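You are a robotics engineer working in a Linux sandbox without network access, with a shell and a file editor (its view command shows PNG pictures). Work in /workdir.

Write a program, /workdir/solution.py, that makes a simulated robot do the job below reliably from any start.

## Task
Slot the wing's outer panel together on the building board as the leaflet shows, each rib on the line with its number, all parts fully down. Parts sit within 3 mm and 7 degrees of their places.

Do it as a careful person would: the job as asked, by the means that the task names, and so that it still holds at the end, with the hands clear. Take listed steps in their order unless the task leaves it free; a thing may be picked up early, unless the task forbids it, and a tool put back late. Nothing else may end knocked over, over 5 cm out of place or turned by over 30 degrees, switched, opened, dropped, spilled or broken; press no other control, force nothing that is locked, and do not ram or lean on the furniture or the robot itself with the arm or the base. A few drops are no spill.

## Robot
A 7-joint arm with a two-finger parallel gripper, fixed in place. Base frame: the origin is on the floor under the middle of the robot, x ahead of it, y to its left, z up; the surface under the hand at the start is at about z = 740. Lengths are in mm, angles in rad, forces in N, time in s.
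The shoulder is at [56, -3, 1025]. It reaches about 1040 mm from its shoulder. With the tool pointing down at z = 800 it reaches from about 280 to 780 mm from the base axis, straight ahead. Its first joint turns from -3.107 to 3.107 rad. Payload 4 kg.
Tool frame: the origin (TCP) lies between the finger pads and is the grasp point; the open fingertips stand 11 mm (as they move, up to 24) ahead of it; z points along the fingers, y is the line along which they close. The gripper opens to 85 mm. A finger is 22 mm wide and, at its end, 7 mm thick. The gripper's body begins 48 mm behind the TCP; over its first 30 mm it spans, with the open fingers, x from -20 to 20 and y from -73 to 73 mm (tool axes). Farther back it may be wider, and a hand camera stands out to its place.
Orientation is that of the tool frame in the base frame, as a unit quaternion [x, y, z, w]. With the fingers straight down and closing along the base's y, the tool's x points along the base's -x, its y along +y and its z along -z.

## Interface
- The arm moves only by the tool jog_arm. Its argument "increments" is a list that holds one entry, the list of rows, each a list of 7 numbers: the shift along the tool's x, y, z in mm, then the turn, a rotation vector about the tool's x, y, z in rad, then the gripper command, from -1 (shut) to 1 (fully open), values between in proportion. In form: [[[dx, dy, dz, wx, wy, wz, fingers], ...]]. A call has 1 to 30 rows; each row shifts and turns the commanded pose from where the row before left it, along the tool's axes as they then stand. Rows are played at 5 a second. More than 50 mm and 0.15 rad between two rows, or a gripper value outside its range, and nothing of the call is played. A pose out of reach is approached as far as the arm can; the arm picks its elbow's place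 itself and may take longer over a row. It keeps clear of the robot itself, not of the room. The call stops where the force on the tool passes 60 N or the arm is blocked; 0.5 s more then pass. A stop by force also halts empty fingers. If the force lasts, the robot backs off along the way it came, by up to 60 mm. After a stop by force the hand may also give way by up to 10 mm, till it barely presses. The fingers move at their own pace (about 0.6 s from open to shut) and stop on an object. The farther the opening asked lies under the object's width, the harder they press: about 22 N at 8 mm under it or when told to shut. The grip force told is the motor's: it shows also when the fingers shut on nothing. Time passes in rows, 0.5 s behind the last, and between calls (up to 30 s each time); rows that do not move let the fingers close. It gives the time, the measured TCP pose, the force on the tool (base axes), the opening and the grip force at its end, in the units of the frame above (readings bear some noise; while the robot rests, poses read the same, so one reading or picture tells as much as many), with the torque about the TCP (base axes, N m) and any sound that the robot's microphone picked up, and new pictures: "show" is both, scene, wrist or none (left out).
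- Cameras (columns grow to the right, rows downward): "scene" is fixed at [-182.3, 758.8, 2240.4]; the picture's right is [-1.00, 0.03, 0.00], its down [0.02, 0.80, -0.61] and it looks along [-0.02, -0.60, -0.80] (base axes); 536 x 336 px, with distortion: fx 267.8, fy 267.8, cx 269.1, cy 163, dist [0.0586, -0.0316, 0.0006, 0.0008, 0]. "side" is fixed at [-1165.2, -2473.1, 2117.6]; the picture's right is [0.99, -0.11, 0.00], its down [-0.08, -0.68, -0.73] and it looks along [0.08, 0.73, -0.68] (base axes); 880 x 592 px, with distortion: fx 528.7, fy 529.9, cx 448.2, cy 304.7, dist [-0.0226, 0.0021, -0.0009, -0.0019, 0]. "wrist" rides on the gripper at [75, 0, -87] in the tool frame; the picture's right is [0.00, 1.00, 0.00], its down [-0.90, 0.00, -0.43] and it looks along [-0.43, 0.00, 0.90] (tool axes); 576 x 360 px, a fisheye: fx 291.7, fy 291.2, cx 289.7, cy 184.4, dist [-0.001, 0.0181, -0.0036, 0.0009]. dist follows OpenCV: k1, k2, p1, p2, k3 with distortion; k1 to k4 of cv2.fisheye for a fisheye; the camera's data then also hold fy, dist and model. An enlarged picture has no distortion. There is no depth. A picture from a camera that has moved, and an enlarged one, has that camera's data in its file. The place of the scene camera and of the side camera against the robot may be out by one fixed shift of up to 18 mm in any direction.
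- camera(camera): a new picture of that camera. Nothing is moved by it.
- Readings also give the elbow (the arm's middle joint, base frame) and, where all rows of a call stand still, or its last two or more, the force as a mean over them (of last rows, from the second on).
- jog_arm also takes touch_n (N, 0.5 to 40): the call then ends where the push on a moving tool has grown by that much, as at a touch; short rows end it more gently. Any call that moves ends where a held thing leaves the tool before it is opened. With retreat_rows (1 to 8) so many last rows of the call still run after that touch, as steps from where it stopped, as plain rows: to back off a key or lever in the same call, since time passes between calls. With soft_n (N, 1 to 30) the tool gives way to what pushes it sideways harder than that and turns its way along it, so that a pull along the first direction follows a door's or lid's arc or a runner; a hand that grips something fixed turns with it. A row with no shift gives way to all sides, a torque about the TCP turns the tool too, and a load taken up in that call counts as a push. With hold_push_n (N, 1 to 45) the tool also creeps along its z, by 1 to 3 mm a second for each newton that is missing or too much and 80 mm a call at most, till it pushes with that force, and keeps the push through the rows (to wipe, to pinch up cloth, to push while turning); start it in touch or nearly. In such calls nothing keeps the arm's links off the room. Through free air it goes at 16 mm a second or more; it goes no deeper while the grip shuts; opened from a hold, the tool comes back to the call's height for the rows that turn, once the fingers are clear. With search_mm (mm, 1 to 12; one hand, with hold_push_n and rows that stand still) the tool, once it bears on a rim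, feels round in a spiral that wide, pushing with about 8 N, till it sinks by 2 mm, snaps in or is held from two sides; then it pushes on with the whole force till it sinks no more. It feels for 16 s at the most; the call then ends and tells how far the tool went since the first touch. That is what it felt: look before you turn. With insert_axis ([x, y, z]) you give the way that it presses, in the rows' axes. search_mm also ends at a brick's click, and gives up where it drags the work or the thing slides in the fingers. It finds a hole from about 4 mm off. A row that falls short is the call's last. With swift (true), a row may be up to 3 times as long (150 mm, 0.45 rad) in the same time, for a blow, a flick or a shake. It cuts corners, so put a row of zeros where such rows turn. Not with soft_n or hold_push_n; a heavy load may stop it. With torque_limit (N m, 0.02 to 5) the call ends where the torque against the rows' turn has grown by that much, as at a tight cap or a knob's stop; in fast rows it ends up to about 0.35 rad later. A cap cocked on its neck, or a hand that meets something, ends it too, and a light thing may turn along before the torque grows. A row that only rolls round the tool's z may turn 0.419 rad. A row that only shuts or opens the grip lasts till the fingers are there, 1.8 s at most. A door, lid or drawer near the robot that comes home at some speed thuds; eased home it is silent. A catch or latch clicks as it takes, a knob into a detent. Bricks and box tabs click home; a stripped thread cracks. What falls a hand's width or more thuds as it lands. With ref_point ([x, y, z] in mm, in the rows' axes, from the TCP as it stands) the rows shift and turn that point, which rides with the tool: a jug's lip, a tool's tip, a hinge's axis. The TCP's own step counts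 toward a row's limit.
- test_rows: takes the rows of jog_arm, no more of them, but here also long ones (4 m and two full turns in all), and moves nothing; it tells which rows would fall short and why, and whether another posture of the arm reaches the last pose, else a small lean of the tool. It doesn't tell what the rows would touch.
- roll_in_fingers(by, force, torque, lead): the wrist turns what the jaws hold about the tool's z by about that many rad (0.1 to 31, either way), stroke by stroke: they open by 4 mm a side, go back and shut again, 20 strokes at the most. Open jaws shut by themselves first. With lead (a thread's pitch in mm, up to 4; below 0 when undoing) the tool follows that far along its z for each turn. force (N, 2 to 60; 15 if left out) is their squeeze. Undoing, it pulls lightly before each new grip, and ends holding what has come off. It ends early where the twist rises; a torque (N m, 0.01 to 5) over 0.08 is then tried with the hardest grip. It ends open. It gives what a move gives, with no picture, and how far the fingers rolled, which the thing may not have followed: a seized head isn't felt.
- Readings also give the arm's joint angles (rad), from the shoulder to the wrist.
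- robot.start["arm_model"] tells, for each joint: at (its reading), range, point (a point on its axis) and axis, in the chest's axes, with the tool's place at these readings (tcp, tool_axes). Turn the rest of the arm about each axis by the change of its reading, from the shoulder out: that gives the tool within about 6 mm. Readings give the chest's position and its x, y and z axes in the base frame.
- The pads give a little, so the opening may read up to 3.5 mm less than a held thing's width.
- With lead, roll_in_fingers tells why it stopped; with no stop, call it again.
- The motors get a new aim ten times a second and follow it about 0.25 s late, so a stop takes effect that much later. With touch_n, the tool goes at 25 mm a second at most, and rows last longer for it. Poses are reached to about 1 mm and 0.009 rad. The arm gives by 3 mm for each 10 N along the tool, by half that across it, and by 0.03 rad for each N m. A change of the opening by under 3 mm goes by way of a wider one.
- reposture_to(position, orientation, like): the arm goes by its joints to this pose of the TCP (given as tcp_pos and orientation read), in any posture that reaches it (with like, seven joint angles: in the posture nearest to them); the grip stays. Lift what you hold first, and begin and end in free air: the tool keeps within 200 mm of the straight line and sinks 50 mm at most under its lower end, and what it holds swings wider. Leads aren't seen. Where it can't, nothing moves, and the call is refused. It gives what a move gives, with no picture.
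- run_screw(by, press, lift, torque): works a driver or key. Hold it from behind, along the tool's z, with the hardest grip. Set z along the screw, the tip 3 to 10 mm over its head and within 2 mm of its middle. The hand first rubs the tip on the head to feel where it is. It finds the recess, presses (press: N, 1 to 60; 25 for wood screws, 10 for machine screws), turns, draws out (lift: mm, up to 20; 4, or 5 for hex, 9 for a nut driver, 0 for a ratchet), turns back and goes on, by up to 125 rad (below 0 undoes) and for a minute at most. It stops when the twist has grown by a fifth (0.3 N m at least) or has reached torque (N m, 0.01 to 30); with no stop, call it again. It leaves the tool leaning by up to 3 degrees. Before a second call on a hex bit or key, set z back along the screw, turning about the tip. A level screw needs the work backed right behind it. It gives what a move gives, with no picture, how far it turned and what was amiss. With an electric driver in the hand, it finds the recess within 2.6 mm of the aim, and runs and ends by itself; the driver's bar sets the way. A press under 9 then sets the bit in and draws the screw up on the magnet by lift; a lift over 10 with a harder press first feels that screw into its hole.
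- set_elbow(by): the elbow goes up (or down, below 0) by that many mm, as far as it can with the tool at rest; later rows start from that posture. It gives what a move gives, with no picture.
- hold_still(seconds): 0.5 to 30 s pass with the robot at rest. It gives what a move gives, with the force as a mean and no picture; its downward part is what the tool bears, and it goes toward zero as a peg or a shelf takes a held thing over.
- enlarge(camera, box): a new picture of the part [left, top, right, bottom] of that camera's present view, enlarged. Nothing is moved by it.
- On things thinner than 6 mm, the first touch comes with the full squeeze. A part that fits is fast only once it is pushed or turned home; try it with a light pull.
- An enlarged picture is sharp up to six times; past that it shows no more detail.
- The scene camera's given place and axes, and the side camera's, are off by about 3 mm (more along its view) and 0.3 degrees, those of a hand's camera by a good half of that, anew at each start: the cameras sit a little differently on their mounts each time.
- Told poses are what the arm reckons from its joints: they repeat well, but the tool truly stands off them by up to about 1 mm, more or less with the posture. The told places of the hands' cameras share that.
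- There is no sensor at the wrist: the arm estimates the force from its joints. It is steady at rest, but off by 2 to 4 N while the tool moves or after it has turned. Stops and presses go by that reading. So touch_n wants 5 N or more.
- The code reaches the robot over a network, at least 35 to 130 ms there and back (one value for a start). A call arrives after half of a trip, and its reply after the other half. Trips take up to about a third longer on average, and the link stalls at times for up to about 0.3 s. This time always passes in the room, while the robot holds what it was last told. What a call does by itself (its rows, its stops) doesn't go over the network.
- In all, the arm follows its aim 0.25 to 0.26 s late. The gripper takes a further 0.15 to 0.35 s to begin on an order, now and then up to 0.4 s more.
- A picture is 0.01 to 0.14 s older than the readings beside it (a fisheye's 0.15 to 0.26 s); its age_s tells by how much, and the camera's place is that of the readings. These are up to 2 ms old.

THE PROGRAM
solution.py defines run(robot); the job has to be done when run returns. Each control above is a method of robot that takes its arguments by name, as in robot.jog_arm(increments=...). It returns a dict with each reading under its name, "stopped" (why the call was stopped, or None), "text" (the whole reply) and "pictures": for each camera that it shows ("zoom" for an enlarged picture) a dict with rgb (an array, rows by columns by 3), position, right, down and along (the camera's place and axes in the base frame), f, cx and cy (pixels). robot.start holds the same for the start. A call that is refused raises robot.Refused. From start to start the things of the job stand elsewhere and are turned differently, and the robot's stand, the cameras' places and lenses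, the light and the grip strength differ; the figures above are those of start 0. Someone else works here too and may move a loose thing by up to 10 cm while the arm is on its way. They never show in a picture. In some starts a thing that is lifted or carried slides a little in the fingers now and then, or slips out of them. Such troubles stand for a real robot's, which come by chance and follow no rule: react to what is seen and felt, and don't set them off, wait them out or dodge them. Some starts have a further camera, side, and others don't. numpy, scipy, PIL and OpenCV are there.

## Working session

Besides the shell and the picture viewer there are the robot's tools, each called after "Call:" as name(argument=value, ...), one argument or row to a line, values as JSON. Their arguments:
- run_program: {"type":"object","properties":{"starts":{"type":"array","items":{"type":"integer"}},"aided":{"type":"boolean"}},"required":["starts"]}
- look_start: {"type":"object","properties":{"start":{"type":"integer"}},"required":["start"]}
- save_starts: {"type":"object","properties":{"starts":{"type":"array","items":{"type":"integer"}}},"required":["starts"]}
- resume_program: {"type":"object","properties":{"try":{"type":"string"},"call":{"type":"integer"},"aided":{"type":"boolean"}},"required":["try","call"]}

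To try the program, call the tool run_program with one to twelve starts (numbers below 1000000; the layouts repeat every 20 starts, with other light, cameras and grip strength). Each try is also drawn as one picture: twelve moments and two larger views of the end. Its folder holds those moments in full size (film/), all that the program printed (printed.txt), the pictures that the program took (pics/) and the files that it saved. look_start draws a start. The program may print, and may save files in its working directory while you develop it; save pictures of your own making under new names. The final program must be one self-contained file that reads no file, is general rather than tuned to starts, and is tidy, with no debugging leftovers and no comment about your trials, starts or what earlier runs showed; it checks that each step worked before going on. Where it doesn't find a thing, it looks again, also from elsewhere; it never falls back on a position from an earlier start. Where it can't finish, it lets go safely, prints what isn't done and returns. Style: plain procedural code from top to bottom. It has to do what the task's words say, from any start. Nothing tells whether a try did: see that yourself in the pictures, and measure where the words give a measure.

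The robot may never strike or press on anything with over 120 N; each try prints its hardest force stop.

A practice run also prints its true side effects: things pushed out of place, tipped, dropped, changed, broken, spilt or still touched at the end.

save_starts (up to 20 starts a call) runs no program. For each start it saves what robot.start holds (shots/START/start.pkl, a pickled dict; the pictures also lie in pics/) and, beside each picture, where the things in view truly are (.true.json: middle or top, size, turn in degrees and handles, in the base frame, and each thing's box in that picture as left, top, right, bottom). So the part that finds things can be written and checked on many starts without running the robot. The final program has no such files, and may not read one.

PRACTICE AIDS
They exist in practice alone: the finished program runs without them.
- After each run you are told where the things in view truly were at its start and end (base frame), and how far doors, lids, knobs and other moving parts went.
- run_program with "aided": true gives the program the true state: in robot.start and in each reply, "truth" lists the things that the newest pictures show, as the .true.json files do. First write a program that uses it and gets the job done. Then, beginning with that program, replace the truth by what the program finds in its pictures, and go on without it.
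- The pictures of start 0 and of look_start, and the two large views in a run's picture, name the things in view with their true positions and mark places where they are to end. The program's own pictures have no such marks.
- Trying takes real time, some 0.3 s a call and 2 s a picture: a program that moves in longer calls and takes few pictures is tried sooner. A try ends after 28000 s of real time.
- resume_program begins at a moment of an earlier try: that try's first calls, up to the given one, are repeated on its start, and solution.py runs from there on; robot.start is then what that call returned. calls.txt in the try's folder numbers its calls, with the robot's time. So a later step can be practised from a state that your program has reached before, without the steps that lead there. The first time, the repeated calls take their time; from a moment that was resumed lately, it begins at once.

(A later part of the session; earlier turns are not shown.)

Call:
run_program(
  starts=[9,11,15,17,18,19,29,31,35,37,49,51],
  aided=true,
)

```text
start 9: the program ran to its end; ended at 739 s after 446 calls; force stops 0; side effects: none; picture: runs/015_start9/film.png
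truly, at the start (base frame, mm): main spar middle [159.0, 407.0, 761.0], turned -45.0 degrees; thin spar cap middle [175.0, 422.0, 754.0], turned -45.0 degrees; leading edge middle [191.0, 438.0, 758.0], turned -45.0 degrees; rear spar middle [208.0, 455.0, 758.0], turned -45.0 degrees; trailing edge middle [228.0, 475.0, 757.0], turned -45.0 degrees; top spar middle [247.0, 494.0, 755.0], turned -45.0 degrees; wing rib middle [545.0, 392.0, 761.0], turned -42.0 degrees; wing rib middle [563.0, 370.0, 761.0], turned -42.0 degrees; wing rib middle [589.0, 357.0, 761.0], turned -42.0 degrees; wing rib middle [606.0, 334.0, 761.0], turned -42.0 degrees; wing rib middle [624.0, 313.0, 761.0], turned -42.0 degrees; wing rib middle [650.0, 300.0, 761.0], turned -42.0 degrees; wing rib middle [668.0, 278.0, 761.0], turned -42.0 degrees; wing rib middle [693.0, 263.0, 761.0], turned -42.0 degrees; wing rib middle [708.0, 239.0, 761.0], turned -42.0 degrees; wing rib middle [732.0, 223.0, 761.0], turned -42.0 degrees
truly, at the end (base frame, mm): main spar middle [308.0, 554.0, 764.0], turned -45.0 degrees; thin spar cap middle [351.0, 598.0, 774.0], turned -45.0 degrees; leading edge middle [277.0, 524.0, 761.0], turned -43.0 degrees; rear spar middle [352.0, 598.0, 761.0], turned -45.0 degrees; trailing edge middle [391.0, 638.0, 760.0], turned -50.0 degrees; top spar middle [308.0, 555.0, 781.0], turned -45.0 degrees; wing rib middle [292.0, 622.0, 769.0], turned -45.0 degrees; wing rib middle [402.0, 506.0, 769.0], turned -45.0 degrees; wing rib middle [209.0, 710.0, 769.0], turned -45.0 degrees; wing rib middle [347.0, 564.0, 769.0], turned -45.0 degrees; wing rib middle [456.0, 448.0, 769.0], turned -45.0 degrees; wing rib middle [264.0, 651.0, 769.0], turned -45.0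 degrees; wing rib middle [374.0, 535.0, 769.0], turned -45.0 degrees; wing rib middle [237.0, 680.0, 769.0], turned -45.0 degrees; wing rib middle [429.0, 477.0, 769.0], turned -45.0 degrees; wing rib middle [319.0, 593.0, 769.0], turned -45.0 degrees
All parts are in place.

start 11: the program ran to its end; ended at 792 s after 507 calls; force stops 0; side effects: none; picture: runs/015_start11/film.png
truly, at the start (base frame, mm): main spar middle [192.0, 422.0, 761.0], turned -44.0 degrees; thin spar cap middle [208.0, 438.0, 754.0], turned -44.0 degrees; leading edge middle [223.0, 454.0, 758.0], turned -44.0 degrees; rear spar middle [240.0, 472.0, 758.0], turned -44.0 degrees; trailing edge middle [259.0, 492.0, 757.0], turned -44.0 degrees; top spar middle [278.0, 512.0, 755.0], turned -44.0 degrees; wing rib middle [565.0, 406.0, 761.0], turned -43.0 degrees; wing rib middle [583.0, 383.0, 761.0], turned -43.0 degrees; wing rib middle [609.0, 370.0, 761.0], turned -43.0 degrees; wing rib middle [625.0, 347.0, 761.0], turned -43.0 degrees; wing rib middle [643.0, 324.0, 761.0], turned -43.0 degrees; wing rib middle [668.0, 311.0, 761.0], turned -43.0 degrees; wing rib middle [686.0, 288.0, 761.0], turned -43.0 degrees; wing rib middle [710.0, 273.0, 761.0], turned -43.0 degrees; wing rib middle [725.0, 248.0, 761.0], turned -43.0 degrees; wing rib middle [748.0, 232.0, 761.0], turned -43.0 degrees
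truly, at the end (base frame, mm): main spar middle [343.0, 589.0, 764.0], turned -45.0 degrees; thin spar cap middle [387.0, 633.0, 774.0], turned -45.0 degrees; leading edge middle [313.0, 559.0, 761.0], turned -43.0 degrees; rear spar middle [387.0, 633.0, 761.0], turned -45.0 degrees; trailing edge middle [427.0, 672.0, 760.0], turned -50.0 degrees; top spar middle [344.0, 589.0, 781.0], turned -45.0 degrees; wing rib middle [327.0, 658.0, 769.0], turned -45.0 degrees; wing rib middle [436.0, 542.0, 769.0], turned -45.0 degrees; wing rib middle [244.0, 745.0, 769.0], turned -45.0 degrees; wing rib middle [381.0, 600.0, 769.0], turned -45.0 degrees; wing rib middle [492.0, 483.0, 769.0], turned -45.0 degrees; wing rib middle [299.0, 687.0, 769.0], turned -45.0 degrees; wing rib middle [409.0, 571.0, 769.0], turned -45.0 degrees; wing rib middle [272.0, 716.0, 769.0], turned -45.0 degrees; wing rib middle [464.0, 513.0, 769.0], turned -45.0 degrees; wing rib middle [354.0, 629.0, 769.0], turned -45.0 degrees
All parts are in place.

start 15: the program ran to its end; ended at 738 s after 471 calls; force stops 0; side effects: none; picture: runs/015_start15/film.png
truly, at the start (base frame, mm): main spar middle [193.0, 433.0, 761.0], turned -43.0 degrees; thin spar cap middle [209.0, 449.0, 754.0], turned -43.0 degrees; leading edge middle [224.0, 466.0, 758.0], turned -43.0 degrees; rear spar middle [241.0, 483.0, 758.0], turned -43.0 degrees; trailing edge middle [260.0, 503.0, 757.0], turned -43.0 degrees; top spar middle [279.0, 523.0, 755.0], turned -43.0 degrees; wing rib middle [562.0, 407.0, 761.0], turned -41.0 degrees; wing rib middle [580.0, 386.0, 761.0], turned -41.0 degrees; wing rib middle [607.0, 373.0, 761.0], turned -41.0 degrees; wing rib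 middle [624.0, 351.0, 761.0], turned -41.0 degrees; wing rib middle [642.0, 329.0, 761.0], turned -41.0 degrees; wing rib middle [669.0, 316.0, 761.0], turned -41.0 degrees; wing rib middle [687.0, 295.0, 761.0], turned -41.0 degrees; wing rib middle [712.0, 281.0, 761.0], turned -41.0 degrees; wing rib middle [728.0, 256.0, 761.0], turned -41.0 degrees; wing rib middle [752.0, 241.0, 761.0], turned -41.0 degrees
truly, at the end (base frame, mm): main spar middle [343.0, 589.0, 764.0], turned -45.0 degrees; thin spar cap middle [387.0, 632.0, 774.0], turned -45.0 degrees; leading edge middle [314.0, 559.0, 761.0], turned -43.0 degrees; rear spar middle [387.0, 633.0, 761.0], turned -45.0 degrees; trailing edge middle [427.0, 672.0, 760.0], turned -50.0 degrees; top spar middle [343.0, 589.0, 781.0], turned -45.0 degrees; wing rib middle [326.0, 657.0, 769.0], turned -45.0 degrees; wing rib middle [437.0, 541.0, 769.0], turned -45.0 degrees; wing rib middle [243.0, 744.0, 769.0], turned -45.0 degrees; wing rib middle [381.0, 599.0, 769.0], turned -45.0 degrees; wing rib middle [492.0, 483.0, 769.0], turned -45.0 degrees; wing rib middle [299.0, 686.0, 769.0], turned -45.0 degrees; wing rib middle [409.0, 570.0, 769.0], turned -45.0 degrees; wing rib middle [271.0, 715.0, 769.0], turned -45.0 degrees; wing rib middle [464.0, 512.0, 769.0], turned -45.0 degrees; wing rib middle [354.0, 628.0, 769.0], turned -45.0 degrees
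All parts are in place.

start 17: the program ran to its end; ended at 686 s after 450 calls; force stops 0; side effects: none; picture: runs/015_start17/film.png
truly, at the start (base frame, mm): main spar middle [234.0, 317.0, 761.0], turned -48.0 degrees; thin spar cap middle [250.0, 332.0, 754.0], turned -48.0 degrees; leading edge middle [267.0, 348.0, 758.0], turned -48.0 degrees; rear spar middle [285.0, 364.0, 758.0], turned -48.0 degrees; trailing edge middle [306.0, 382.0, 757.0], turned -48.0 degrees; top spar middle [326.0, 401.0, 755.0], turned -48.0 degrees; wing rib middle [587.0, 326.0, 761.0], turned -46.0 degrees; wing rib middle [604.0, 302.0, 761.0], turned -46.0 degrees; wing rib middle [629.0, 288.0, 761.0], turned -46.0 degrees; wing rib middle [644.0, 263.0, 761.0], turned -46.0 degrees; wing rib middle [660.0, 240.0, 761.0], turned -46.0 degrees; wing rib middle [685.0, 225.0, 761.0], turned -46.0 degrees; wing rib middle [701.0, 202.0, 761.0], turned -46.0 degrees; wing rib middle [725.0, 186.0, 761.0], turned -46.0 degrees; wing rib middle [739.0, 160.0, 761.0], turned -46.0 degrees; wing rib middle [761.0, 143.0, 761.0], turned -46.0 degrees
truly, at the end (base frame, mm): main spar middle [379.0, 483.0, 764.0], turned -45.0 degrees; thin spar cap middle [422.0, 527.0, 774.0], turned -45.0 degrees; leading edge middle [348.0, 453.0, 761.0], turned -43.0 degrees; rear spar middle [423.0, 527.0, 761.0], turned -45.0 degrees; trailing edge middle [462.0, 567.0, 760.0], turned -50.0 degrees; top spar middle [378.0, 483.0, 781.0], turned -45.0 degrees; wing rib middle [362.0, 551.0, 769.0], turned -45.0 degrees; wing rib middle [473.0, 435.0, 769.0], turned -45.0 degrees; wing rib middle [280.0, 638.0, 769.0], turned -45.0 degrees; wing rib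 middle [417.0, 493.0, 769.0], turned -45.0 degrees; wing rib middle [528.0, 376.0, 769.0], turned -45.0 degrees; wing rib middle [335.0, 580.0, 769.0], turned -45.0 degrees; wing rib middle [445.0, 464.0, 769.0], turned -45.0 degrees; wing rib middle [307.0, 609.0, 769.0], turned -45.0 degrees; wing rib middle [500.0, 406.0, 769.0], turned -45.0 degrees; wing rib middle [390.0, 522.0, 769.0], turned -45.0 degrees
All parts are in place.

start 18: the program ran to its end; ended at 676 s after 449 calls; force stops 0; side effects: none; picture: runs/015_start18/film.png
truly, at the start (base frame, mm): main spar middle [194.0, 301.0, 761.0], turned -45.0 degrees; thin spar cap middle [210.0, 316.0, 754.0], turned -45.0 degrees; leading edge middle [226.0, 332.0, 758.0], turned -45.0 degrees; rear spar middle [243.0, 349.0, 758.0], turned -45.0 degrees; trailing edge middle [263.0, 369.0, 757.0], turned -45.0 degrees; top spar middle [282.0, 388.0, 755.0], turned -45.0 degrees; wing rib middle [554.0, 244.0, 761.0], turned -40.0 degrees; wing rib middle [573.0, 223.0, 761.0], turned -40.0 degrees; wing rib middle [599.0, 211.0, 761.0], turned -40.0 degrees; wing rib middle [617.0, 189.0, 761.0], turned -40.0 degrees; wing rib middle [636.0, 167.0, 761.0], turned -40.0 degrees; wing rib middle [662.0, 155.0, 761.0], turned -40.0 degrees; wing rib middle [681.0, 134.0, 761.0], turned -40.0 degrees; wing rib middle [706.0, 120.0, 761.0], turned -40.0 degrees; wing rib middle [722.0, 96.0, 761.0], turned -40.0 degrees; wing rib middle [747.0, 82.0, 761.0], turned -40.0 degrees
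truly, at the end (base frame, mm): main spar middle [342.0, 448.0, 764.0], turned -45.0 degrees; thin spar cap middle [387.0, 491.0, 774.0], turned -45.0 degrees; leading edge middle [313.0, 417.0, 761.0], turned -43.0 degrees; rear spar middle [386.0, 492.0, 761.0], turned -45.0 degrees; trailing edge middle [427.0, 531.0, 760.0], turned -50.0 degrees; top spar middle [343.0, 447.0, 781.0], turned -45.0 degrees; wing rib middle [326.0, 516.0, 769.0], turned -45.0 degrees; wing rib middle [436.0, 400.0, 769.0], turned -45.0 degrees; wing rib middle [243.0, 603.0, 769.0], turned -45.0 degrees; wing rib middle [381.0, 458.0, 769.0], turned -45.0 degrees; wing rib middle [491.0, 342.0, 769.0], turned -45.0 degrees; wing rib middle [298.0, 545.0, 769.0], turned -45.0 degrees; wing rib middle [408.0, 429.0, 769.0], turned -45.0 degrees; wing rib middle [271.0, 574.0, 769.0], turned -45.0 degrees; wing rib middle [463.0, 371.0, 769.0], turned -45.0 degrees; wing rib middle [353.0, 487.0, 769.0], turned -45.0 degrees
All parts are in place.

start 19: the program ran to its end; ended at 640 s after 414 calls; force stops 0; side effects: none; picture: runs/015_start19/film.png
truly, at the start (base frame, mm): main spar middle [292.0, 253.0, 761.0], turned -91.0 degrees; thin spar cap middle [314.0, 253.0, 754.0], turned -91.0 degrees; leading edge middle [337.0, 252.0, 758.0], turned -91.0 degrees; rear spar middle [361.0, 252.0, 758.0], turned -91.0 degrees; trailing edge middle [389.0, 251.0, 757.0], turned -91.0 degrees; top spar middle [416.0, 251.0, 755.0], turned -91.0 degrees; wing rib middle [544.0, -71.0, 761.0], turned -90.0 degrees; wing rib middle [539.0, -99.0, 761.0], turned -90.0 degrees; wing rib middle [547.0, -127.0, 761.0], turned -90.0 degrees; wing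 rib middle [541.0, -155.0, 761.0], turned -90.0 degrees; wing rib middle [536.0, -183.0, 761.0], turned -90.0 degrees; wing rib middle [544.0, -211.0, 761.0], turned -90.0 degrees; wing rib middle [539.0, -239.0, 761.0], turned -90.0 degrees; wing rib middle [545.0, -267.0, 761.0], turned -90.0 degrees; wing rib middle [537.0, -295.0, 761.0], turned -90.0 degrees; wing rib middle [541.0, -323.0, 761.0], turned -90.0 degrees
truly, at the end (base frame, mm): main spar middle [509.0, 225.0, 764.0], turned -90.0 degrees; thin spar cap middle [571.0, 224.0, 774.0], turned -90.0 degrees; leading edge middle [466.0, 224.0, 761.0], turned -88.0 degrees; rear spar middle [571.0, 225.0, 761.0], turned -90.0 degrees; trailing edge middle [628.0, 225.0, 760.0], turned -95.0 degrees; top spar middle [509.0, 225.0, 781.0], turned -90.0 degrees; wing rib middle [546.0, 285.0, 769.0], turned -90.0 degrees; wing rib middle [541.0, 125.0, 769.0], turned -90.0 degrees; wing rib middle [550.0, 405.0, 769.0], turned -90.0 degrees; wing rib middle [544.0, 205.0, 769.0], turned -90.0 degrees; wing rib middle [539.0, 45.0, 769.0], turned -90.0 degrees; wing rib middle [547.0, 325.0, 769.0], turned -90.0 degrees; wing rib middle [542.0, 165.0, 769.0], turned -90.0 degrees; wing rib middle [548.0, 365.0, 769.0], turned -90.0 degrees; wing rib middle [540.0, 85.0, 769.0], turned -90.0 degrees; wing rib middle [545.0, 245.0, 769.0], turned -90.0 degrees
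All parts are in place.

start 29: the program ran to its end; ended at 660 s after 415 calls; force stops 0; side effects: none; picture: runs/015_start29/film.png
truly, at the start (base frame, mm): main spar middle [159.0, 407.0, 761.0], turned -45.0 degrees; thin spar cap middle [175.0, 422.0, 754.0], turned -45.0 degrees; leading edge middle [191.0, 438.0, 758.0], turned -45.0 degrees; rear spar middle [208.0, 455.0, 758.0], turned -45.0 degrees; trailing edge middle [228.0, 475.0, 757.0], turned -45.0 degrees; top spar middle [247.0, 494.0, 755.0], turned -45.0 degrees; wing rib middle [545.0, 392.0, 761.0], turned -42.0 degrees; wing rib middle [563.0, 370.0, 761.0], turned -42.0 degrees; wing rib middle [589.0, 357.0, 761.0], turned -42.0 degrees; wing rib middle [606.0, 334.0, 761.0], turned -42.0 degrees; wing rib middle [624.0, 313.0, 761.0], turned -42.0 degrees; wing rib middle [650.0, 300.0, 761.0], turned -42.0 degrees; wing rib middle [668.0, 278.0, 761.0], turned -42.0 degrees; wing rib middle [693.0, 263.0, 761.0], turned -42.0 degrees; wing rib middle [708.0, 239.0, 761.0], turned -42.0 degrees; wing rib middle [732.0, 223.0, 761.0], turned -42.0 degrees
truly, at the end (base frame, mm): main spar middle [308.0, 554.0, 764.0], turned -45.0 degrees; thin spar cap middle [352.0, 598.0, 774.0], turned -45.0 degrees; leading edge middle [278.0, 523.0, 761.0], turned -43.0 degrees; rear spar middle [351.0, 598.0, 761.0], turned -45.0 degrees; trailing edge middle [391.0, 638.0, 760.0], turned -50.0 degrees; top spar middle [308.0, 554.0, 781.0], turned -45.0 degrees; wing rib middle [291.0, 622.0, 769.0], turned -45.0 degrees; wing rib middle [402.0, 506.0, 769.0], turned -45.0 degrees; wing rib middle [209.0, 709.0, 769.0], turned -45.0 degrees; wing rib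 middle [346.0, 564.0, 769.0], turned -45.0 degrees; wing rib middle [457.0, 448.0, 769.0], turned -45.0 degrees; wing rib middle [264.0, 651.0, 769.0], turned -45.0 degrees; wing rib middle [374.0, 535.0, 769.0], turned -45.0 degrees; wing rib middle [236.0, 680.0, 769.0], turned -45.0 degrees; wing rib middle [429.0, 477.0, 769.0], turned -45.0 degrees; wing rib middle [319.0, 593.0, 769.0], turned -45.0 degrees
All parts are in place.

start 31: the program ran to its end; ended at 646 s after 411 calls; force stops 0; side effects: none; picture: runs/015_start31/film.png
truly, at the start (base frame, mm): main spar middle [192.0, 422.0, 761.0], turned -44.0 degrees; thin spar cap middle [208.0, 438.0, 754.0], turned -44.0 degrees; leading edge middle [223.0, 454.0, 758.0], turned -44.0 degrees; rear spar middle [240.0, 472.0, 758.0], turned -44.0 degrees; trailing edge middle [259.0, 492.0, 757.0], turned -44.0 degrees; top spar middle [278.0, 512.0, 755.0], turned -44.0 degrees; wing rib middle [565.0, 406.0, 761.0], turned -43.0 degrees; wing rib middle [583.0, 383.0, 761.0], turned -43.0 degrees; wing rib middle [609.0, 370.0, 761.0], turned -43.0 degrees; wing rib middle [625.0, 347.0, 761.0], turned -43.0 degrees; wing rib middle [643.0, 324.0, 761.0], turned -43.0 degrees; wing rib middle [668.0, 311.0, 761.0], turned -43.0 degrees; wing rib middle [686.0, 288.0, 761.0], turned -43.0 degrees; wing rib middle [710.0, 273.0, 761.0], turned -43.0 degrees; wing rib middle [725.0, 248.0, 761.0], turned -43.0 degrees; wing rib middle [748.0, 232.0, 761.0], turned -43.0 degrees
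truly, at the end (base frame, mm): main spar middle [343.0, 589.0, 764.0], turned -45.0 degrees; thin spar cap middle [387.0, 632.0, 774.0], turned -45.0 degrees; leading edge middle [312.0, 559.0, 761.0], turned -43.0 degrees; rear spar middle [387.0, 632.0, 761.0], turned -45.0 degrees; trailing edge middle [428.0, 672.0, 760.0], turned -50.0 degrees; top spar middle [342.0, 589.0, 781.0], turned -45.0 degrees; wing rib middle [327.0, 657.0, 769.0], turned -45.0 degrees; wing rib middle [437.0, 540.0, 769.0], turned -45.0 degrees; wing rib middle [244.0, 744.0, 769.0], turned -45.0 degrees; wing rib middle [382.0, 599.0, 769.0], turned -45.0 degrees; wing rib middle [491.0, 482.0, 769.0], turned -45.0 degrees; wing rib middle [299.0, 686.0, 769.0], turned -45.0 degrees; wing rib middle [409.0, 569.0, 769.0], turned -45.0 degrees; wing rib middle [272.0, 715.0, 769.0], turned -45.0 degrees; wing rib middle [464.0, 511.0, 769.0], turned -45.0 degrees; wing rib middle [354.0, 628.0, 769.0], turned -45.0 degrees
All parts are in place.

start 35: the program ran to its end; ended at 675 s after 432 calls; force stops 0; side effects: none; picture: runs/015_start35/film.png
truly, at the start (base frame, mm): main spar middle [193.0, 433.0, 761.0], turned -43.0 degrees; thin spar cap middle [209.0, 449.0, 754.0], turned -43.0 degrees; leading edge middle [224.0, 466.0, 758.0], turned -43.0 degrees; rear spar middle [241.0, 483.0, 758.0], turned -43.0 degrees; trailing edge middle [260.0, 503.0, 757.0], turned -43.0 degrees; top spar middle [279.0, 523.0, 755.0], turned -43.0 degrees; wing rib middle [562.0, 407.0, 761.0], turned -41.0 degrees; wing rib middle [580.0, 386.0, 761.0], turned -41.0 degrees; wing rib middle [607.0, 373.0, 761.0], turned -41.0 degrees; wing rib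 middle [624.0, 351.0, 761.0], turned -41.0 degrees; wing rib middle [642.0, 329.0, 761.0], turned -41.0 degrees; wing rib middle [669.0, 316.0, 761.0], turned -41.0 degrees; wing rib middle [687.0, 295.0, 761.0], turned -41.0 degrees; wing rib middle [712.0, 281.0, 761.0], turned -41.0 degrees; wing rib middle [728.0, 256.0, 761.0], turned -41.0 degrees; wing rib middle [752.0, 241.0, 761.0], turned -41.0 degrees
truly, at the end (base frame, mm): main spar middle [343.0, 589.0, 764.0], turned -45.0 degrees; thin spar cap middle [387.0, 633.0, 774.0], turned -45.0 degrees; leading edge middle [313.0, 559.0, 761.0], turned -43.0 degrees; rear spar middle [387.0, 633.0, 761.0], turned -45.0 degrees; trailing edge middle [428.0, 672.0, 760.0], turned -50.0 degrees; top spar middle [343.0, 589.0, 781.0], turned -45.0 degrees; wing rib middle [326.0, 657.0, 769.0], turned -45.0 degrees; wing rib middle [437.0, 541.0, 769.0], turned -45.0 degrees; wing rib middle [243.0, 744.0, 769.0], turned -45.0 degrees; wing rib middle [381.0, 599.0, 769.0], turned -45.0 degrees; wing rib middle [492.0, 483.0, 769.0], turned -45.0 degrees; wing rib middle [299.0, 686.0, 769.0], turned -45.0 degrees; wing rib middle [409.0, 570.0, 769.0], turned -45.0 degrees; wing rib middle [271.0, 715.0, 769.0], turned -45.0 degrees; wing rib middle [464.0, 512.0, 769.0], turned -45.0 degrees; wing rib middle [354.0, 628.0, 769.0], turned -45.0 degrees
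All parts are in place.

start 37: the program ran to its end; ended at 765 s after 492 calls; force stops 0; side effects: none; picture: runs/015_start37/film.png
truly, at the start (base frame, mm): main spar middle [234.0, 317.0, 761.0], turned -48.0 degrees; thin spar cap middle [250.0, 332.0, 754.0], turned -48.0 degrees; leading edge middle [267.0, 348.0, 758.0], turned -48.0 degrees; rear spar middle [285.0, 364.0, 758.0], turned -48.0 degrees; trailing edge middle [306.0, 382.0, 757.0], turned -48.0 degrees; top spar middle [326.0, 401.0, 755.0], turned -48.0 degrees; wing rib middle [587.0, 326.0, 761.0], turned -46.0 degrees; wing rib middle [604.0, 302.0, 761.0], turned -46.0 degrees; wing rib middle [629.0, 288.0, 761.0], turned -46.0 degrees; wing rib middle [644.0, 263.0, 761.0], turned -46.0 degrees; wing rib middle [660.0, 240.0, 761.0], turned -46.0 degrees; wing rib middle [685.0, 225.0, 761.0], turned -46.0 degrees; wing rib middle [701.0, 202.0, 761.0], turned -46.0 degrees; wing rib middle [725.0, 186.0, 761.0], turned -46.0 degrees; wing rib middle [739.0, 160.0, 761.0], turned -46.0 degrees; wing rib middle [761.0, 143.0, 761.0], turned -46.0 degrees
truly, at the end (base frame, mm): main spar middle [379.0, 483.0, 764.0], turned -45.0 degrees; thin spar cap middle [423.0, 527.0, 774.0], turned -45.0 degrees; leading edge middle [349.0, 453.0, 761.0], turned -43.0 degrees; rear spar middle [422.0, 527.0, 761.0], turned -45.0 degrees; trailing edge middle [463.0, 566.0, 760.0], turned -50.0 degrees; top spar middle [379.0, 483.0, 781.0], turned -45.0 degrees; wing rib middle [362.0, 551.0, 769.0], turned -45.0 degrees; wing rib middle [472.0, 435.0, 769.0], turned -45.0 degrees; wing rib middle [280.0, 638.0, 769.0], turned -45.0 degrees; wing rib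 middle [417.0, 493.0, 769.0], turned -45.0 degrees; wing rib middle [527.0, 377.0, 769.0], turned -45.0 degrees; wing rib middle [335.0, 580.0, 769.0], turned -45.0 degrees; wing rib middle [445.0, 464.0, 769.0], turned -45.0 degrees; wing rib middle [307.0, 609.0, 769.0], turned -45.0 degrees; wing rib middle [500.0, 406.0, 769.0], turned -45.0 degrees; wing rib middle [390.0, 522.0, 769.0], turned -45.0 degrees
All parts are in place.

start 49: the program ran to its end; ended at 636 s after 410 calls; force stops 0; side effects: none; picture: runs/015_start49/film.png
truly, at the start (base frame, mm): main spar middle [159.0, 407.0, 761.0], turned -45.0 degrees; thin spar cap middle [175.0, 422.0, 754.0], turned -45.0 degrees; leading edge middle [191.0, 438.0, 758.0], turned -45.0 degrees; rear spar middle [208.0, 455.0, 758.0], turned -45.0 degrees; trailing edge middle [228.0, 475.0, 757.0], turned -45.0 degrees; top spar middle [247.0, 494.0, 755.0], turned -45.0 degrees; wing rib middle [545.0, 392.0, 761.0], turned -42.0 degrees; wing rib middle [563.0, 370.0, 761.0], turned -42.0 degrees; wing rib middle [589.0, 357.0, 761.0], turned -42.0 degrees; wing rib middle [606.0, 335.0, 761.0], turned -42.0 degrees; wing rib middle [624.0, 313.0, 761.0], turned -42.0 degrees; wing rib middle [650.0, 300.0, 761.0], turned -42.0 degrees; wing rib middle [668.0, 278.0, 761.0], turned -42.0 degrees; wing rib middle [693.0, 263.0, 761.0], turned -42.0 degrees; wing rib middle [708.0, 239.0, 761.0], turned -42.0 degrees; wing rib middle [732.0, 223.0, 761.0], turned -42.0 degrees
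truly, at the end (base frame, mm): main spar middle [308.0, 554.0, 764.0], turned -45.0 degrees; thin spar cap middle [351.0, 598.0, 774.0], turned -45.0 degrees; leading edge middle [278.0, 523.0, 761.0], turned -43.0 degrees; rear spar middle [351.0, 597.0, 761.0], turned -45.0 degrees; trailing edge middle [391.0, 638.0, 760.0], turned -50.0 degrees; top spar middle [308.0, 553.0, 781.0], turned -45.0 degrees; wing rib middle [291.0, 622.0, 769.0], turned -45.0 degrees; wing rib middle [401.0, 506.0, 769.0], turned -45.0 degrees; wing rib middle [208.0, 709.0, 769.0], turned -45.0 degrees; wing rib middle [346.0, 564.0, 769.0], turned -45.0 degrees; wing rib middle [456.0, 447.0, 769.0], turned -45.0 degrees; wing rib middle [264.0, 651.0, 769.0], turned -45.0 degrees; wing rib middle [374.0, 535.0, 769.0], turned -45.0 degrees; wing rib middle [236.0, 680.0, 769.0], turned -45.0 degrees; wing rib middle [429.0, 476.0, 769.0], turned -45.0 degrees; wing rib middle [318.0, 593.0, 769.0], turned -45.0 degrees
All parts are in place.

start 51: the program ran to its end; ended at 768 s after 461 calls; force stops 0; side effects: none; picture: runs/015_start51/film.png
truly, at the start (base frame, mm): main spar middle [192.0, 422.0, 761.0], turned -44.0 degrees; thin spar cap middle [208.0, 438.0, 754.0], turned -44.0 degrees; leading edge middle [223.0, 454.0, 758.0], turned -44.0 degrees; rear spar middle [240.0, 472.0, 758.0], turned -44.0 degrees; trailing edge middle [259.0, 492.0, 757.0], turned -44.0 degrees; top spar middle [278.0, 512.0, 755.0], turned -44.0 degrees; wing rib middle [565.0, 406.0, 761.0], turned -43.0 degrees; wing rib middle [583.0, 383.0, 761.0], turned -43.0 degrees; wing rib middle [609.0, 370.0, 761.0], turned -43.0 degrees; wing rib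 middle [625.0, 347.0, 761.0], turned -43.0 degrees; wing rib middle [643.0, 324.0, 761.0], turned -43.0 degrees; wing rib middle [668.0, 311.0, 761.0], turned -43.0 degrees; wing rib middle [686.0, 288.0, 761.0], turned -43.0 degrees; wing rib middle [710.0, 273.0, 761.0], turned -43.0 degrees; wing rib middle [725.0, 248.0, 761.0], turned -43.0 degrees; wing rib middle [748.0, 232.0, 761.0], turned -43.0 degrees
truly, at the end (base frame, mm): main spar middle [343.0, 589.0, 764.0], turned -45.0 degrees; thin spar cap middle [208.0, 438.0, 754.0], turned -43.0 degrees; leading edge middle [313.0, 559.0, 761.0], turned -43.0 degrees; rear spar middle [387.0, 633.0, 761.0], turned -45.0 degrees; trailing edge middle [428.0, 672.0, 760.0], turned -50.0 degrees; top spar middle [279.0, 513.0, 755.0], turned -43.0 degrees; wing rib middle [327.0, 657.0, 769.0], turned -45.0 degrees; wing rib middle [436.0, 541.0, 769.0], turned -45.0 degrees; wing rib middle [244.0, 744.0, 769.0], turned -45.0 degrees; wing rib middle [382.0, 599.0, 769.0], turned -45.0 degrees; wing rib middle [491.0, 482.0, 769.0], turned -45.0 degrees; wing rib middle [299.0, 686.0, 769.0], turned -45.0 degrees; wing rib middle [409.0, 570.0, 769.0], turned -45.0 degrees; wing rib middle [272.0, 715.0, 769.0], turned -45.0 degrees; wing rib middle [464.0, 512.0, 769.0], turned -45.0 degrees; wing rib middle [782.0, 208.0, 741.0], turned -51.0 degrees
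Not fitted: rib 5, brace, servo tray, servo, top spar, thin spar cap
```

```bash
cd /workdir && ls && wc -l src/*.py && python3 dr.py 015
```

```text
ba.py
ba2.py
build.sh
cal0.pkl
cal1.py
core.py
dev.py
dr.py
dv.py
ed.py
found.pkl
lib0.py
m1.py
m2.pkl
m2.py
m3.py
m4.py
m5.py
m6.py
m7.py
mont.py
nt.sh
o1.py
o2.py
o3.py
o4.py
o5.py
pics
rd.py
runs
shots
show.py
solution.py
src
src_010
src_012
start0
summ.py
t1.py
t2.py
t3.py
v1.py
v2.py
v3.py
v4.py
v5.py
v6.py
v7.py
v8.py
  156 src/a_geom.py
  107 src/b_kit.py
  136 src/c_see.py
  117 src/d_search.py
  176 src/e_arm.py
  226 src/f_find.py
  312 src/g_job.py
   84 src/z_dev.py
 1314 total
== 015_start9
   [45]rib 7: [45]LEFT [49]none hunt0.62 [53]S(z755 p-0 r0 a0.86) G(short0.2 c-2.0 x25 z8 sk-0.0) seat0.15
== 015_start11
   [42]rib 5: hunt0.64 [45]S(z760 p0 r-9 a0.87) G(short-0.6 c0 x25 z8 sk0.0) seat3.32 seat2.39
   [61]rib 10: [65]S(z768 p0 r0 a0.83) G(short-0.4 c-1.0 x40 z8 sk-0.0) put-0.49 G(short-0.8 c-2.0 x25 z8 sk-0.0) seat0.04
== 015_start15
   [24]trailing edge: [29]S(z760 p-0 r-0 a0.75)
   [67]servo: [67]LEFT [71]none hunt0.68 [75]S(z756 p1 r-0 a0.71) G(short-0.2 c-2.0 x0 z18 sk0.0) seat0.15
== 015_start17
   [45]rib 7: seat14.31 seat15.13
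== 015_start18
== 015_start19
== 015_start29
== 015_start31
== 015_start35
== 015_start37
   [24]trailing edge: [24]LEFT [28]none hunt0.78 [32]S(z775 p-5 r25 a0.91) G(short-0.3 c1.81 x-10 z4 sk-0.3) [32]LEFT [36]S(z770 p4 r-3 a0.99) G(short-0.2 c-1.96 x0 z-1 sk0.0) seat-0.86
   [63]rib 9: seat2.48 seat4.29
== 015_start49
== 015_start51
   [27]rib 1: seat3.09 seat2.22
   [40]rib 5: [40]LEFT [44]none hunt0.23 [48]none hunt0.39 [51]none hunt0.33 [58]S(z741 p-0 r90 a0.81) G(short5.5 c-2.0 x25 z14 sk-1.6) [58]missed35.5 G(short4.9 c-2.0 x25 z14 sk-1.6) [59]missed18.9 [63]S(z741 p-0 r91 a0.75) G(short6.0 c-2.0 x25 z14 sk-1.6) [63]missed35.5
   [77]rib 10: [80]missed35.5 G(short5.1 c-2.0 x25 z14 sk-1.6) [81]missed35.5 G(short5.0 c-2.0 x25 z14 sk-1.6) [82]missed35.5 G(short4.8 c-2.0 x25 z14 sk-1.6) [83]missed19.6 [87]S(z741 p-0 r91 a0.79)
```

```bash
cd /workdir && cat src/a_geom.py src/b_kit.py
```

```text
"""Dry fit of the wing's outer panel on its building board.

Every part has a small solid model. Poses come from fitting the models' edges to pictures
of the hand camera; seating is felt from the arm's height and then checked by sight.
Lengths are in mm and poses are 4 x 4 matrices. In the board's frame, which the parts share,
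x runs from the root to the tip, y from the main spar to the trailing edge, and z up.
"""
import itertools
import time

import cv2
import numpy as np
from numpy.linalg import inv, norm
from scipy.optimize import least_squares, linear_sum_assignment
from scipy.spatial.transform import Rotation


# ---------------------------------------------------------------- poses

def frame(shift=(0, 0, 0), turn=(0, 0, 0)):
    pose = np.eye(4)
    pose[:3, :3] = Rotation.from_rotvec(turn).as_matrix()
    pose[:3, 3] = shift
    return pose


def twist(pose):
    """The shift and the rotation vector of a pose, as six numbers."""
    return np.r_[pose[:3, 3], Rotation.from_matrix(pose[:3, :3]).as_rotvec()]


def moved(pose, points):
    return np.asarray(points) @ pose[:3, :3].T + pose[:3, 3]


def raised(pose, height):
    return frame((0, 0, height)) @ pose


def turn_about(point, turn):
    return frame(point, turn) @ frame(-np.asarray(point, float))


def unit(vectors):
    return vectors / np.maximum(norm(vectors, axis=-1, keepdims=True), 1e-9)


def wrapped(angle):
    return (angle + np.pi) % (2 * np.pi) - np.pi


def heading(vector):
    return np.arctan2(vector[1], vector[0])


# ---------------------------------------------------------------- solid models

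CELL = 0.2  # grid on which a plate's outline is drawn


def within(solid, flat):
    """Which points of a plate's plane lie inside its outline."""
    cells = np.rint((flat - solid["corner"]) / CELL).astype(int)
    rows, columns = solid["mask"].shape
    return solid["mask"][cells[..., 1].clip(0, rows - 1), cells[..., 0].clip(0, columns - 1)] > 0


def spread(start, end, spacing, least=2):
    count = max(least, int(norm(end - start) / spacing))
    return start + (end - start) * ((np.arange(count) + 1) / (count + 1))[:, None]


def plate(outline, axis, low, high, hole=None, pose=np.eye(4), spacing=4):
    """An outline in two axes, drawn out along the third from low to high.

    Its edge samples hold a point, a direction and the normals of the two faces that meet
    there; its skin samples hold a point and a normal.
    """
    loops = [np.array(loop, float) for loop in (outline, hole) if loop is not None]
    corner = loops[0].min(0) - 1
    mask = np.zeros(np.rint((loops[0].max(0) + 1 - corner) / CELL).astype(int)[::-1], np.uint8)
    cv2.fillPoly(mask, [np.rint((loop - corner) / CELL).astype(np.int32) for loop in loops], 1)
    axes = pose @ np.eye(4)[:, [a for a in range(3) if a != axis] + [axis, 3]]
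    solid = {"mask": mask, "corner": corner, "axes": axes,
             "box": np.array([[*loops[0].min(0), low], [*loops[0].max(0), high]])}
    out = np.array([0, 0, 1.0])
    edges, skin = [], []
    for loop, sense in zip(loops, (1, -1)):
        ring = np.c_[loop, np.zeros(len(loop))]
        ways = unit(np.roll(ring, -1, 0) - ring)
        normals = np.cross(ways, out) * sense * np.sign(cv2.contourArea(loop.astype(np.float32), True))
        for i, (start, end) in enumerate(zip(ring, np.roll(ring, -1, 0))):
            for point in spread(start, end, spacing, 1 + (norm(end - start) > 2.5)):
                edges.append((point + low * out, ways[i], normals[i], -out))
                edges.append((point + high * out, ways[i], normals[i], out))
                skin += [(p, normals[i]) for p in spread(point + low * out, point + high * out, spacing, 1)]
            edges += [(p, out, normals[i - 1], normals[i])
                      for p in spread(start + low * out, start + high * out, spacing)]
    grid = np.array(list(itertools.product(*(spread(*solid["box"][:, [a]], spacing)[:, 0] for a in (0, 1)))))
    inner = np.all([within(solid, grid + step) for step in ((1, 0), (-1, 0), (0, 1), (0, -1))], 0)
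    for flat in grid[inner]:
        skin += [(np.r_[flat, low], -out), (np.r_[flat, high], out)]
    solid["edges"] = carried_samples(axes, np.array(edges))
    solid["skin"] = carried_samples(axes, np.array(skin))
    solid["corners"] = moved(axes, [[*flat, level] for flat in loops[0] for level in (low, high)])
    return solid


def carried_samples(pose, samples):
    result = samples @ pose[:3, :3].T
    result[:, 0] += pose[:3, 3]
    return result


def body(*solids):
    model = {key: np.concatenate([solid[key] for solid in solids]) for key in ("edges", "skin", "corners")}
    model["solids"] = solids
    model["middle"] = (model["corners"].min(0) + model["corners"].max(0)) / 2
    model["size"] = np.ptp(model["corners"], axis=0)
    model["balance"] = model["skin"][:, 0, 0].mean()
    return model


def group(members):
    """One model made of several (model, pose) members."""
    return body(*({**solid, "axes": pose @ solid["axes"], "corners": moved(pose, solid["corners"]),
                   "edges": carried_samples(pose, solid["edges"]), "skin": carried_samples(pose, solid["skin"])}
                  for model, pose in members for solid in model["solids"]))


def oblong(left, right, low, high):
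    return [(left, low), (right, low), (right, high), (left, high)]


def slot(middle, width, mouth, floor, lead=1.5):
    """The corners of a slot with a bevelled mouth, from left to right."""
    throat = mouth + np.sign(floor - mouth) * 1.3 * lead
    side = [(width / 2 + lead, mouth), (width / 2, throat), (width / 2, floor)]
    return [(middle - u, v) for u, v in side] + [(middle + u, v) for u, v in side[::-1]]


def hidden(points, eye, obstacles):
    """Which points are screened from the eye by any of the (model, pose) obstacles."""
    result = np.zeros(len(points), bool)
    for model, pose in obstacles:
        for solid in model["solids"]:
            back = inv(pose @ solid["axes"])
            starts = moved(back, points)
            ways = moved(back, eye) - starts + 1e-9
            crossings = (solid["box"][:, None] - starts) / ways
            first, last = crossings.min(0).max(1).clip(0, 1), crossings.max(0).min(1).clip(0, 1)
            hit = np.flatnonzero((first < last) & ~result)
            steps = first[hit, None] + (last - first)[hit, None] * np.linspace(0, 1, 16) ** 1.5
            result[hit] = within(solid, starts[hit, None, :2] + steps[..., None] * ways[hit, None, :2]).any(1)
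    return result


# ---------------------------------------------------------------- the kit

TABLE = 740.0
RIB_LINES = -180 + 40.0 * np.arange(10)
REAR = 62.0
LEADING = frame((0, -42.12, 0), (0, 0, 0.0347))
TRAILING = frame((0, 118.53, 0), (0, 0, -0.0898))
# A paint is a hue and its spread in degrees, and the saturation at which it fully counts.
WOOD, BROWN, RED = (37, 10, 0.22), (19, 10, 0.28), (2, 11, 0.5)
GREEN, ORANGE, BLUE = (130, 25, 0.17), (23, 11, 0.6), (226, 16, 0.34)


def spar(height):
    slots = [corner for x in RIB_LINES for corner in slot(x, 3.8, height, height / 2)]
    return body(plate([(-196, 0), (-196, height), *slots, (196, height), (196, 0)], 1, -2, 2))


def strip(section, length):
    return body(plate(section, 0, -length / 2, length / 2))


def rib(number):
    nose, tail = -44.09 + 1.39 * number, 126.2 - 3.6 * number
    top = [(nose, 13), (0.68 * nose, 22), (0.32 * nose, 27.3), (-3.9, 28.4), (-3.4, 27.7), (-3.4, 23),
           (3.4, 23), (3.4, 27.7), (4.4, 29), *(slot(14, 3.8, 29, 19, 1) if number <= 3 else []), (20, 29)]
    top += [(21.6, 27.5), (21.6, 20.5), (50.4, 20.5), (50.4, 24)] if number in (6, 7) else [(40, 26)]
    top += [(58.2, 22.4), (59.1, 21.2), (59.1, 16.5), (64.9, 16.5), (64.9, 20.9), (tail, 9.5)]
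    bottom = [(nose, 0), *slot(0, 4.8, 0, 9), *slot(REAR, 4.8, 0, 6), (tail, 0)]
    hole = [(36 + 13.6 * np.cos(a), 11 + 5.5 * np.sin(a)) for a in np.arange(12) * np.pi / 6]
    return body(plate(top + bottom[::-1], 1, -1.5, 1.5, hole))


def brace():
    slots = [corner for x in (-40, 0, 40) for corner in slot(x, 3.8, 0, 6)]
    return body(plate([(-52, 16), (-52, 0), *slots, (52, 0), (52, 16)], 1, -1.5, 1.5))


def tray():
    half = np.array([(18.1, -19), (18.1, -14), (26, -14), (26, 14), (18.1, 14), (18.1, 19)])
    return body(plate([*half, *-half], 2, 0, 3, oblong(-11.8, 11.8, -6.3, 6.3)))


def servo():
    ring = np.array([(np.cos(a), np.sin(a)) for a in np.arange(12) * np.pi / 6])
    return body(plate(oblong(-11.5, 11.5, -6, 6), 2, 1, 26), plate(oblong(-16, 16, -6, 6), 2, 16, 18),
                plate(5.6 * ring + (5.5, 0), 2, 26, 28.5), plate(2.35 * ring + (5.5, 0), 2, 28.5, 31))


def building_board():
    """The board's red blocks, with its printed lines as ink samples and the slab that bears them."""
    blocks = []
    for line, apart, height, end, stop in ((frame(), 5.78, 8, 200.1, 28), (frame((0, REAR, 0)), 5.78, 5, 200.1, 21),
                                           (LEADING, 8.91, 4, 200.7, 7), (TRAILING, 14.9, 3, 201.4, 7)):
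        places = [((x / line[0, 0], side * apart, 0), 0, height) for x in (-80, 120) for side in (-1, 1)]
        places += [((side * end, 0, 0), np.pi / 2, stop) for side in (-1, 1)]
        for place, yaw, tall in places:
            pose = line @ frame(place, (0, 0, yaw))
            blocks += [plate(oblong(-6, 6, -3.5, 3.5), 2, 0, tall, pose=pose),
                       plate(oblong(-4, 4, -1.5, 1.5), 2, tall + 3.8, tall + 4, pose=pose)]
    lines = [((0.993 * x + side, -28, 0), (0.993 * x + side, 88, 0)) for x in RIB_LINES for side in (-1.87, 1.87)]
    lines += [((-192, y, 0), (192, y, 0)) for y in (-1.43, 2.52, 59.72, 63.91)]
    ink = [(point, unit(end - start), (0, 0, 1), (0, 0, 0)) for start, end in np.array(lines)
           for point in spread(start, end, 4)]
    return {**body(*blocks), "ink": np.array(ink), "slab": body(plate(oblong(-218, 218, -64, 152), 2, -15, 0))}


def hand_shape(gap):
    """The gripper in the tool's frame, a little oversize, as far as it blocks the camera's view."""
    inner, tip = gap / 2 - 0.3, finger_reach(gap) + 0.5
    finger = np.array([(inner, tip), (inner + 8, tip), (inner + 16, tip - 10), (inner + 16, tip - 40), (inner, tip - 40)])
    links = np.array([(inner + 1, tip - 42), (inner + 24, tip - 38), (70, -62), (70, -90), (4, -90), (4, -60)])
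    return body(*(plate(outline * (side, 1), 0, -half, half, spacing=200)
                  for outline, half in ((finger, 12.5), (links, 20)) for side in (-1, 1)),
                plate(oblong(-45, 45, -90, -50), 0, -22, 22, spacing=200))


def finger_reach(gap):
    """How far the fingertips stand ahead of the TCP at this opening."""
    return np.interp(gap, (0, 13, 28, 43, 64, 85), (24.3, 24.7, 24.1, 22.5, 18.3, 11.3))


def kit():
    """The parts of each of the leaflet's steps.

    A part's x runs along it and the fingers close along its y. home is its pose on the board, and
    entry the height over that from which it can meet something. grip is its thickness, and the
    x and z on it that the fingertips go to. rack names what it waits in, and bay its place there.
    """
    def part(name, model, paint, home, entry, grip, rack, bay=0):
        return {"name": name, "model": model, "paint": paint, "home": home, "entry": entry,
                "grip": grip, "rack": rack, "bay": bay, "pose": None}

    nose = [(-4, 0), (5, 0), (5, 13), (0.7, 12), (-3, 9), (-5, 5)]
    wedge = [(-11, 0), (11, 0), (11, 3.3), (-11, 9.5)]
    top, cap = strip(oblong(-3, 3, 0, 6), 392), strip(oblong(-2.5, 2.5, 0, 4.5), 392)
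    return [[part("main spar", spar(18), WOOD, frame(), 35, (4, 0, 3), "strips", 0),
             part("rear spar", spar(12), WOOD, frame((0, REAR, 0)), 28, (4, 0, 2.5), "strips", 69)],
            [part("leading edge", strip(nose, 391), WOOD, LEADING, 14, (10, 0, 1), "strips", 45),
             part("trailing edge", strip(wedge, 391), WOOD, TRAILING, 14, (22, 0, -1), "strips", 97)],
            [part(f"rib {k + 1}", rib(k + 1), WOOD, frame((x, -0.4, 0), (0, 0, np.pi / 2)), 21, (3, 25, 8), "ribs")
             for k, x in enumerate(RIB_LINES)],
            [part("brace", brace(), GREEN, frame((-140, 13.8, 13)), 19, (3, -20, 7), "brace")],
            [part("servo tray", tray(), ORANGE, frame((40, 35.6, 20.5)), 10, (38, 0, -4), "tray")],
            [part("servo", servo(), BLUE, frame((40, 35.8, 7.5)), 18, (12, 0, 17.5), "servo")],
            [part("top spar", top, BLUE, frame((0, 0, 23)), 12, (6, 0, -2), "strips", 124),
             part("thin spar cap", cap, BROWN, frame((0, REAR - 0.2, 16.5)), 12, (5, 0, -2), "strips", 22)]]
```

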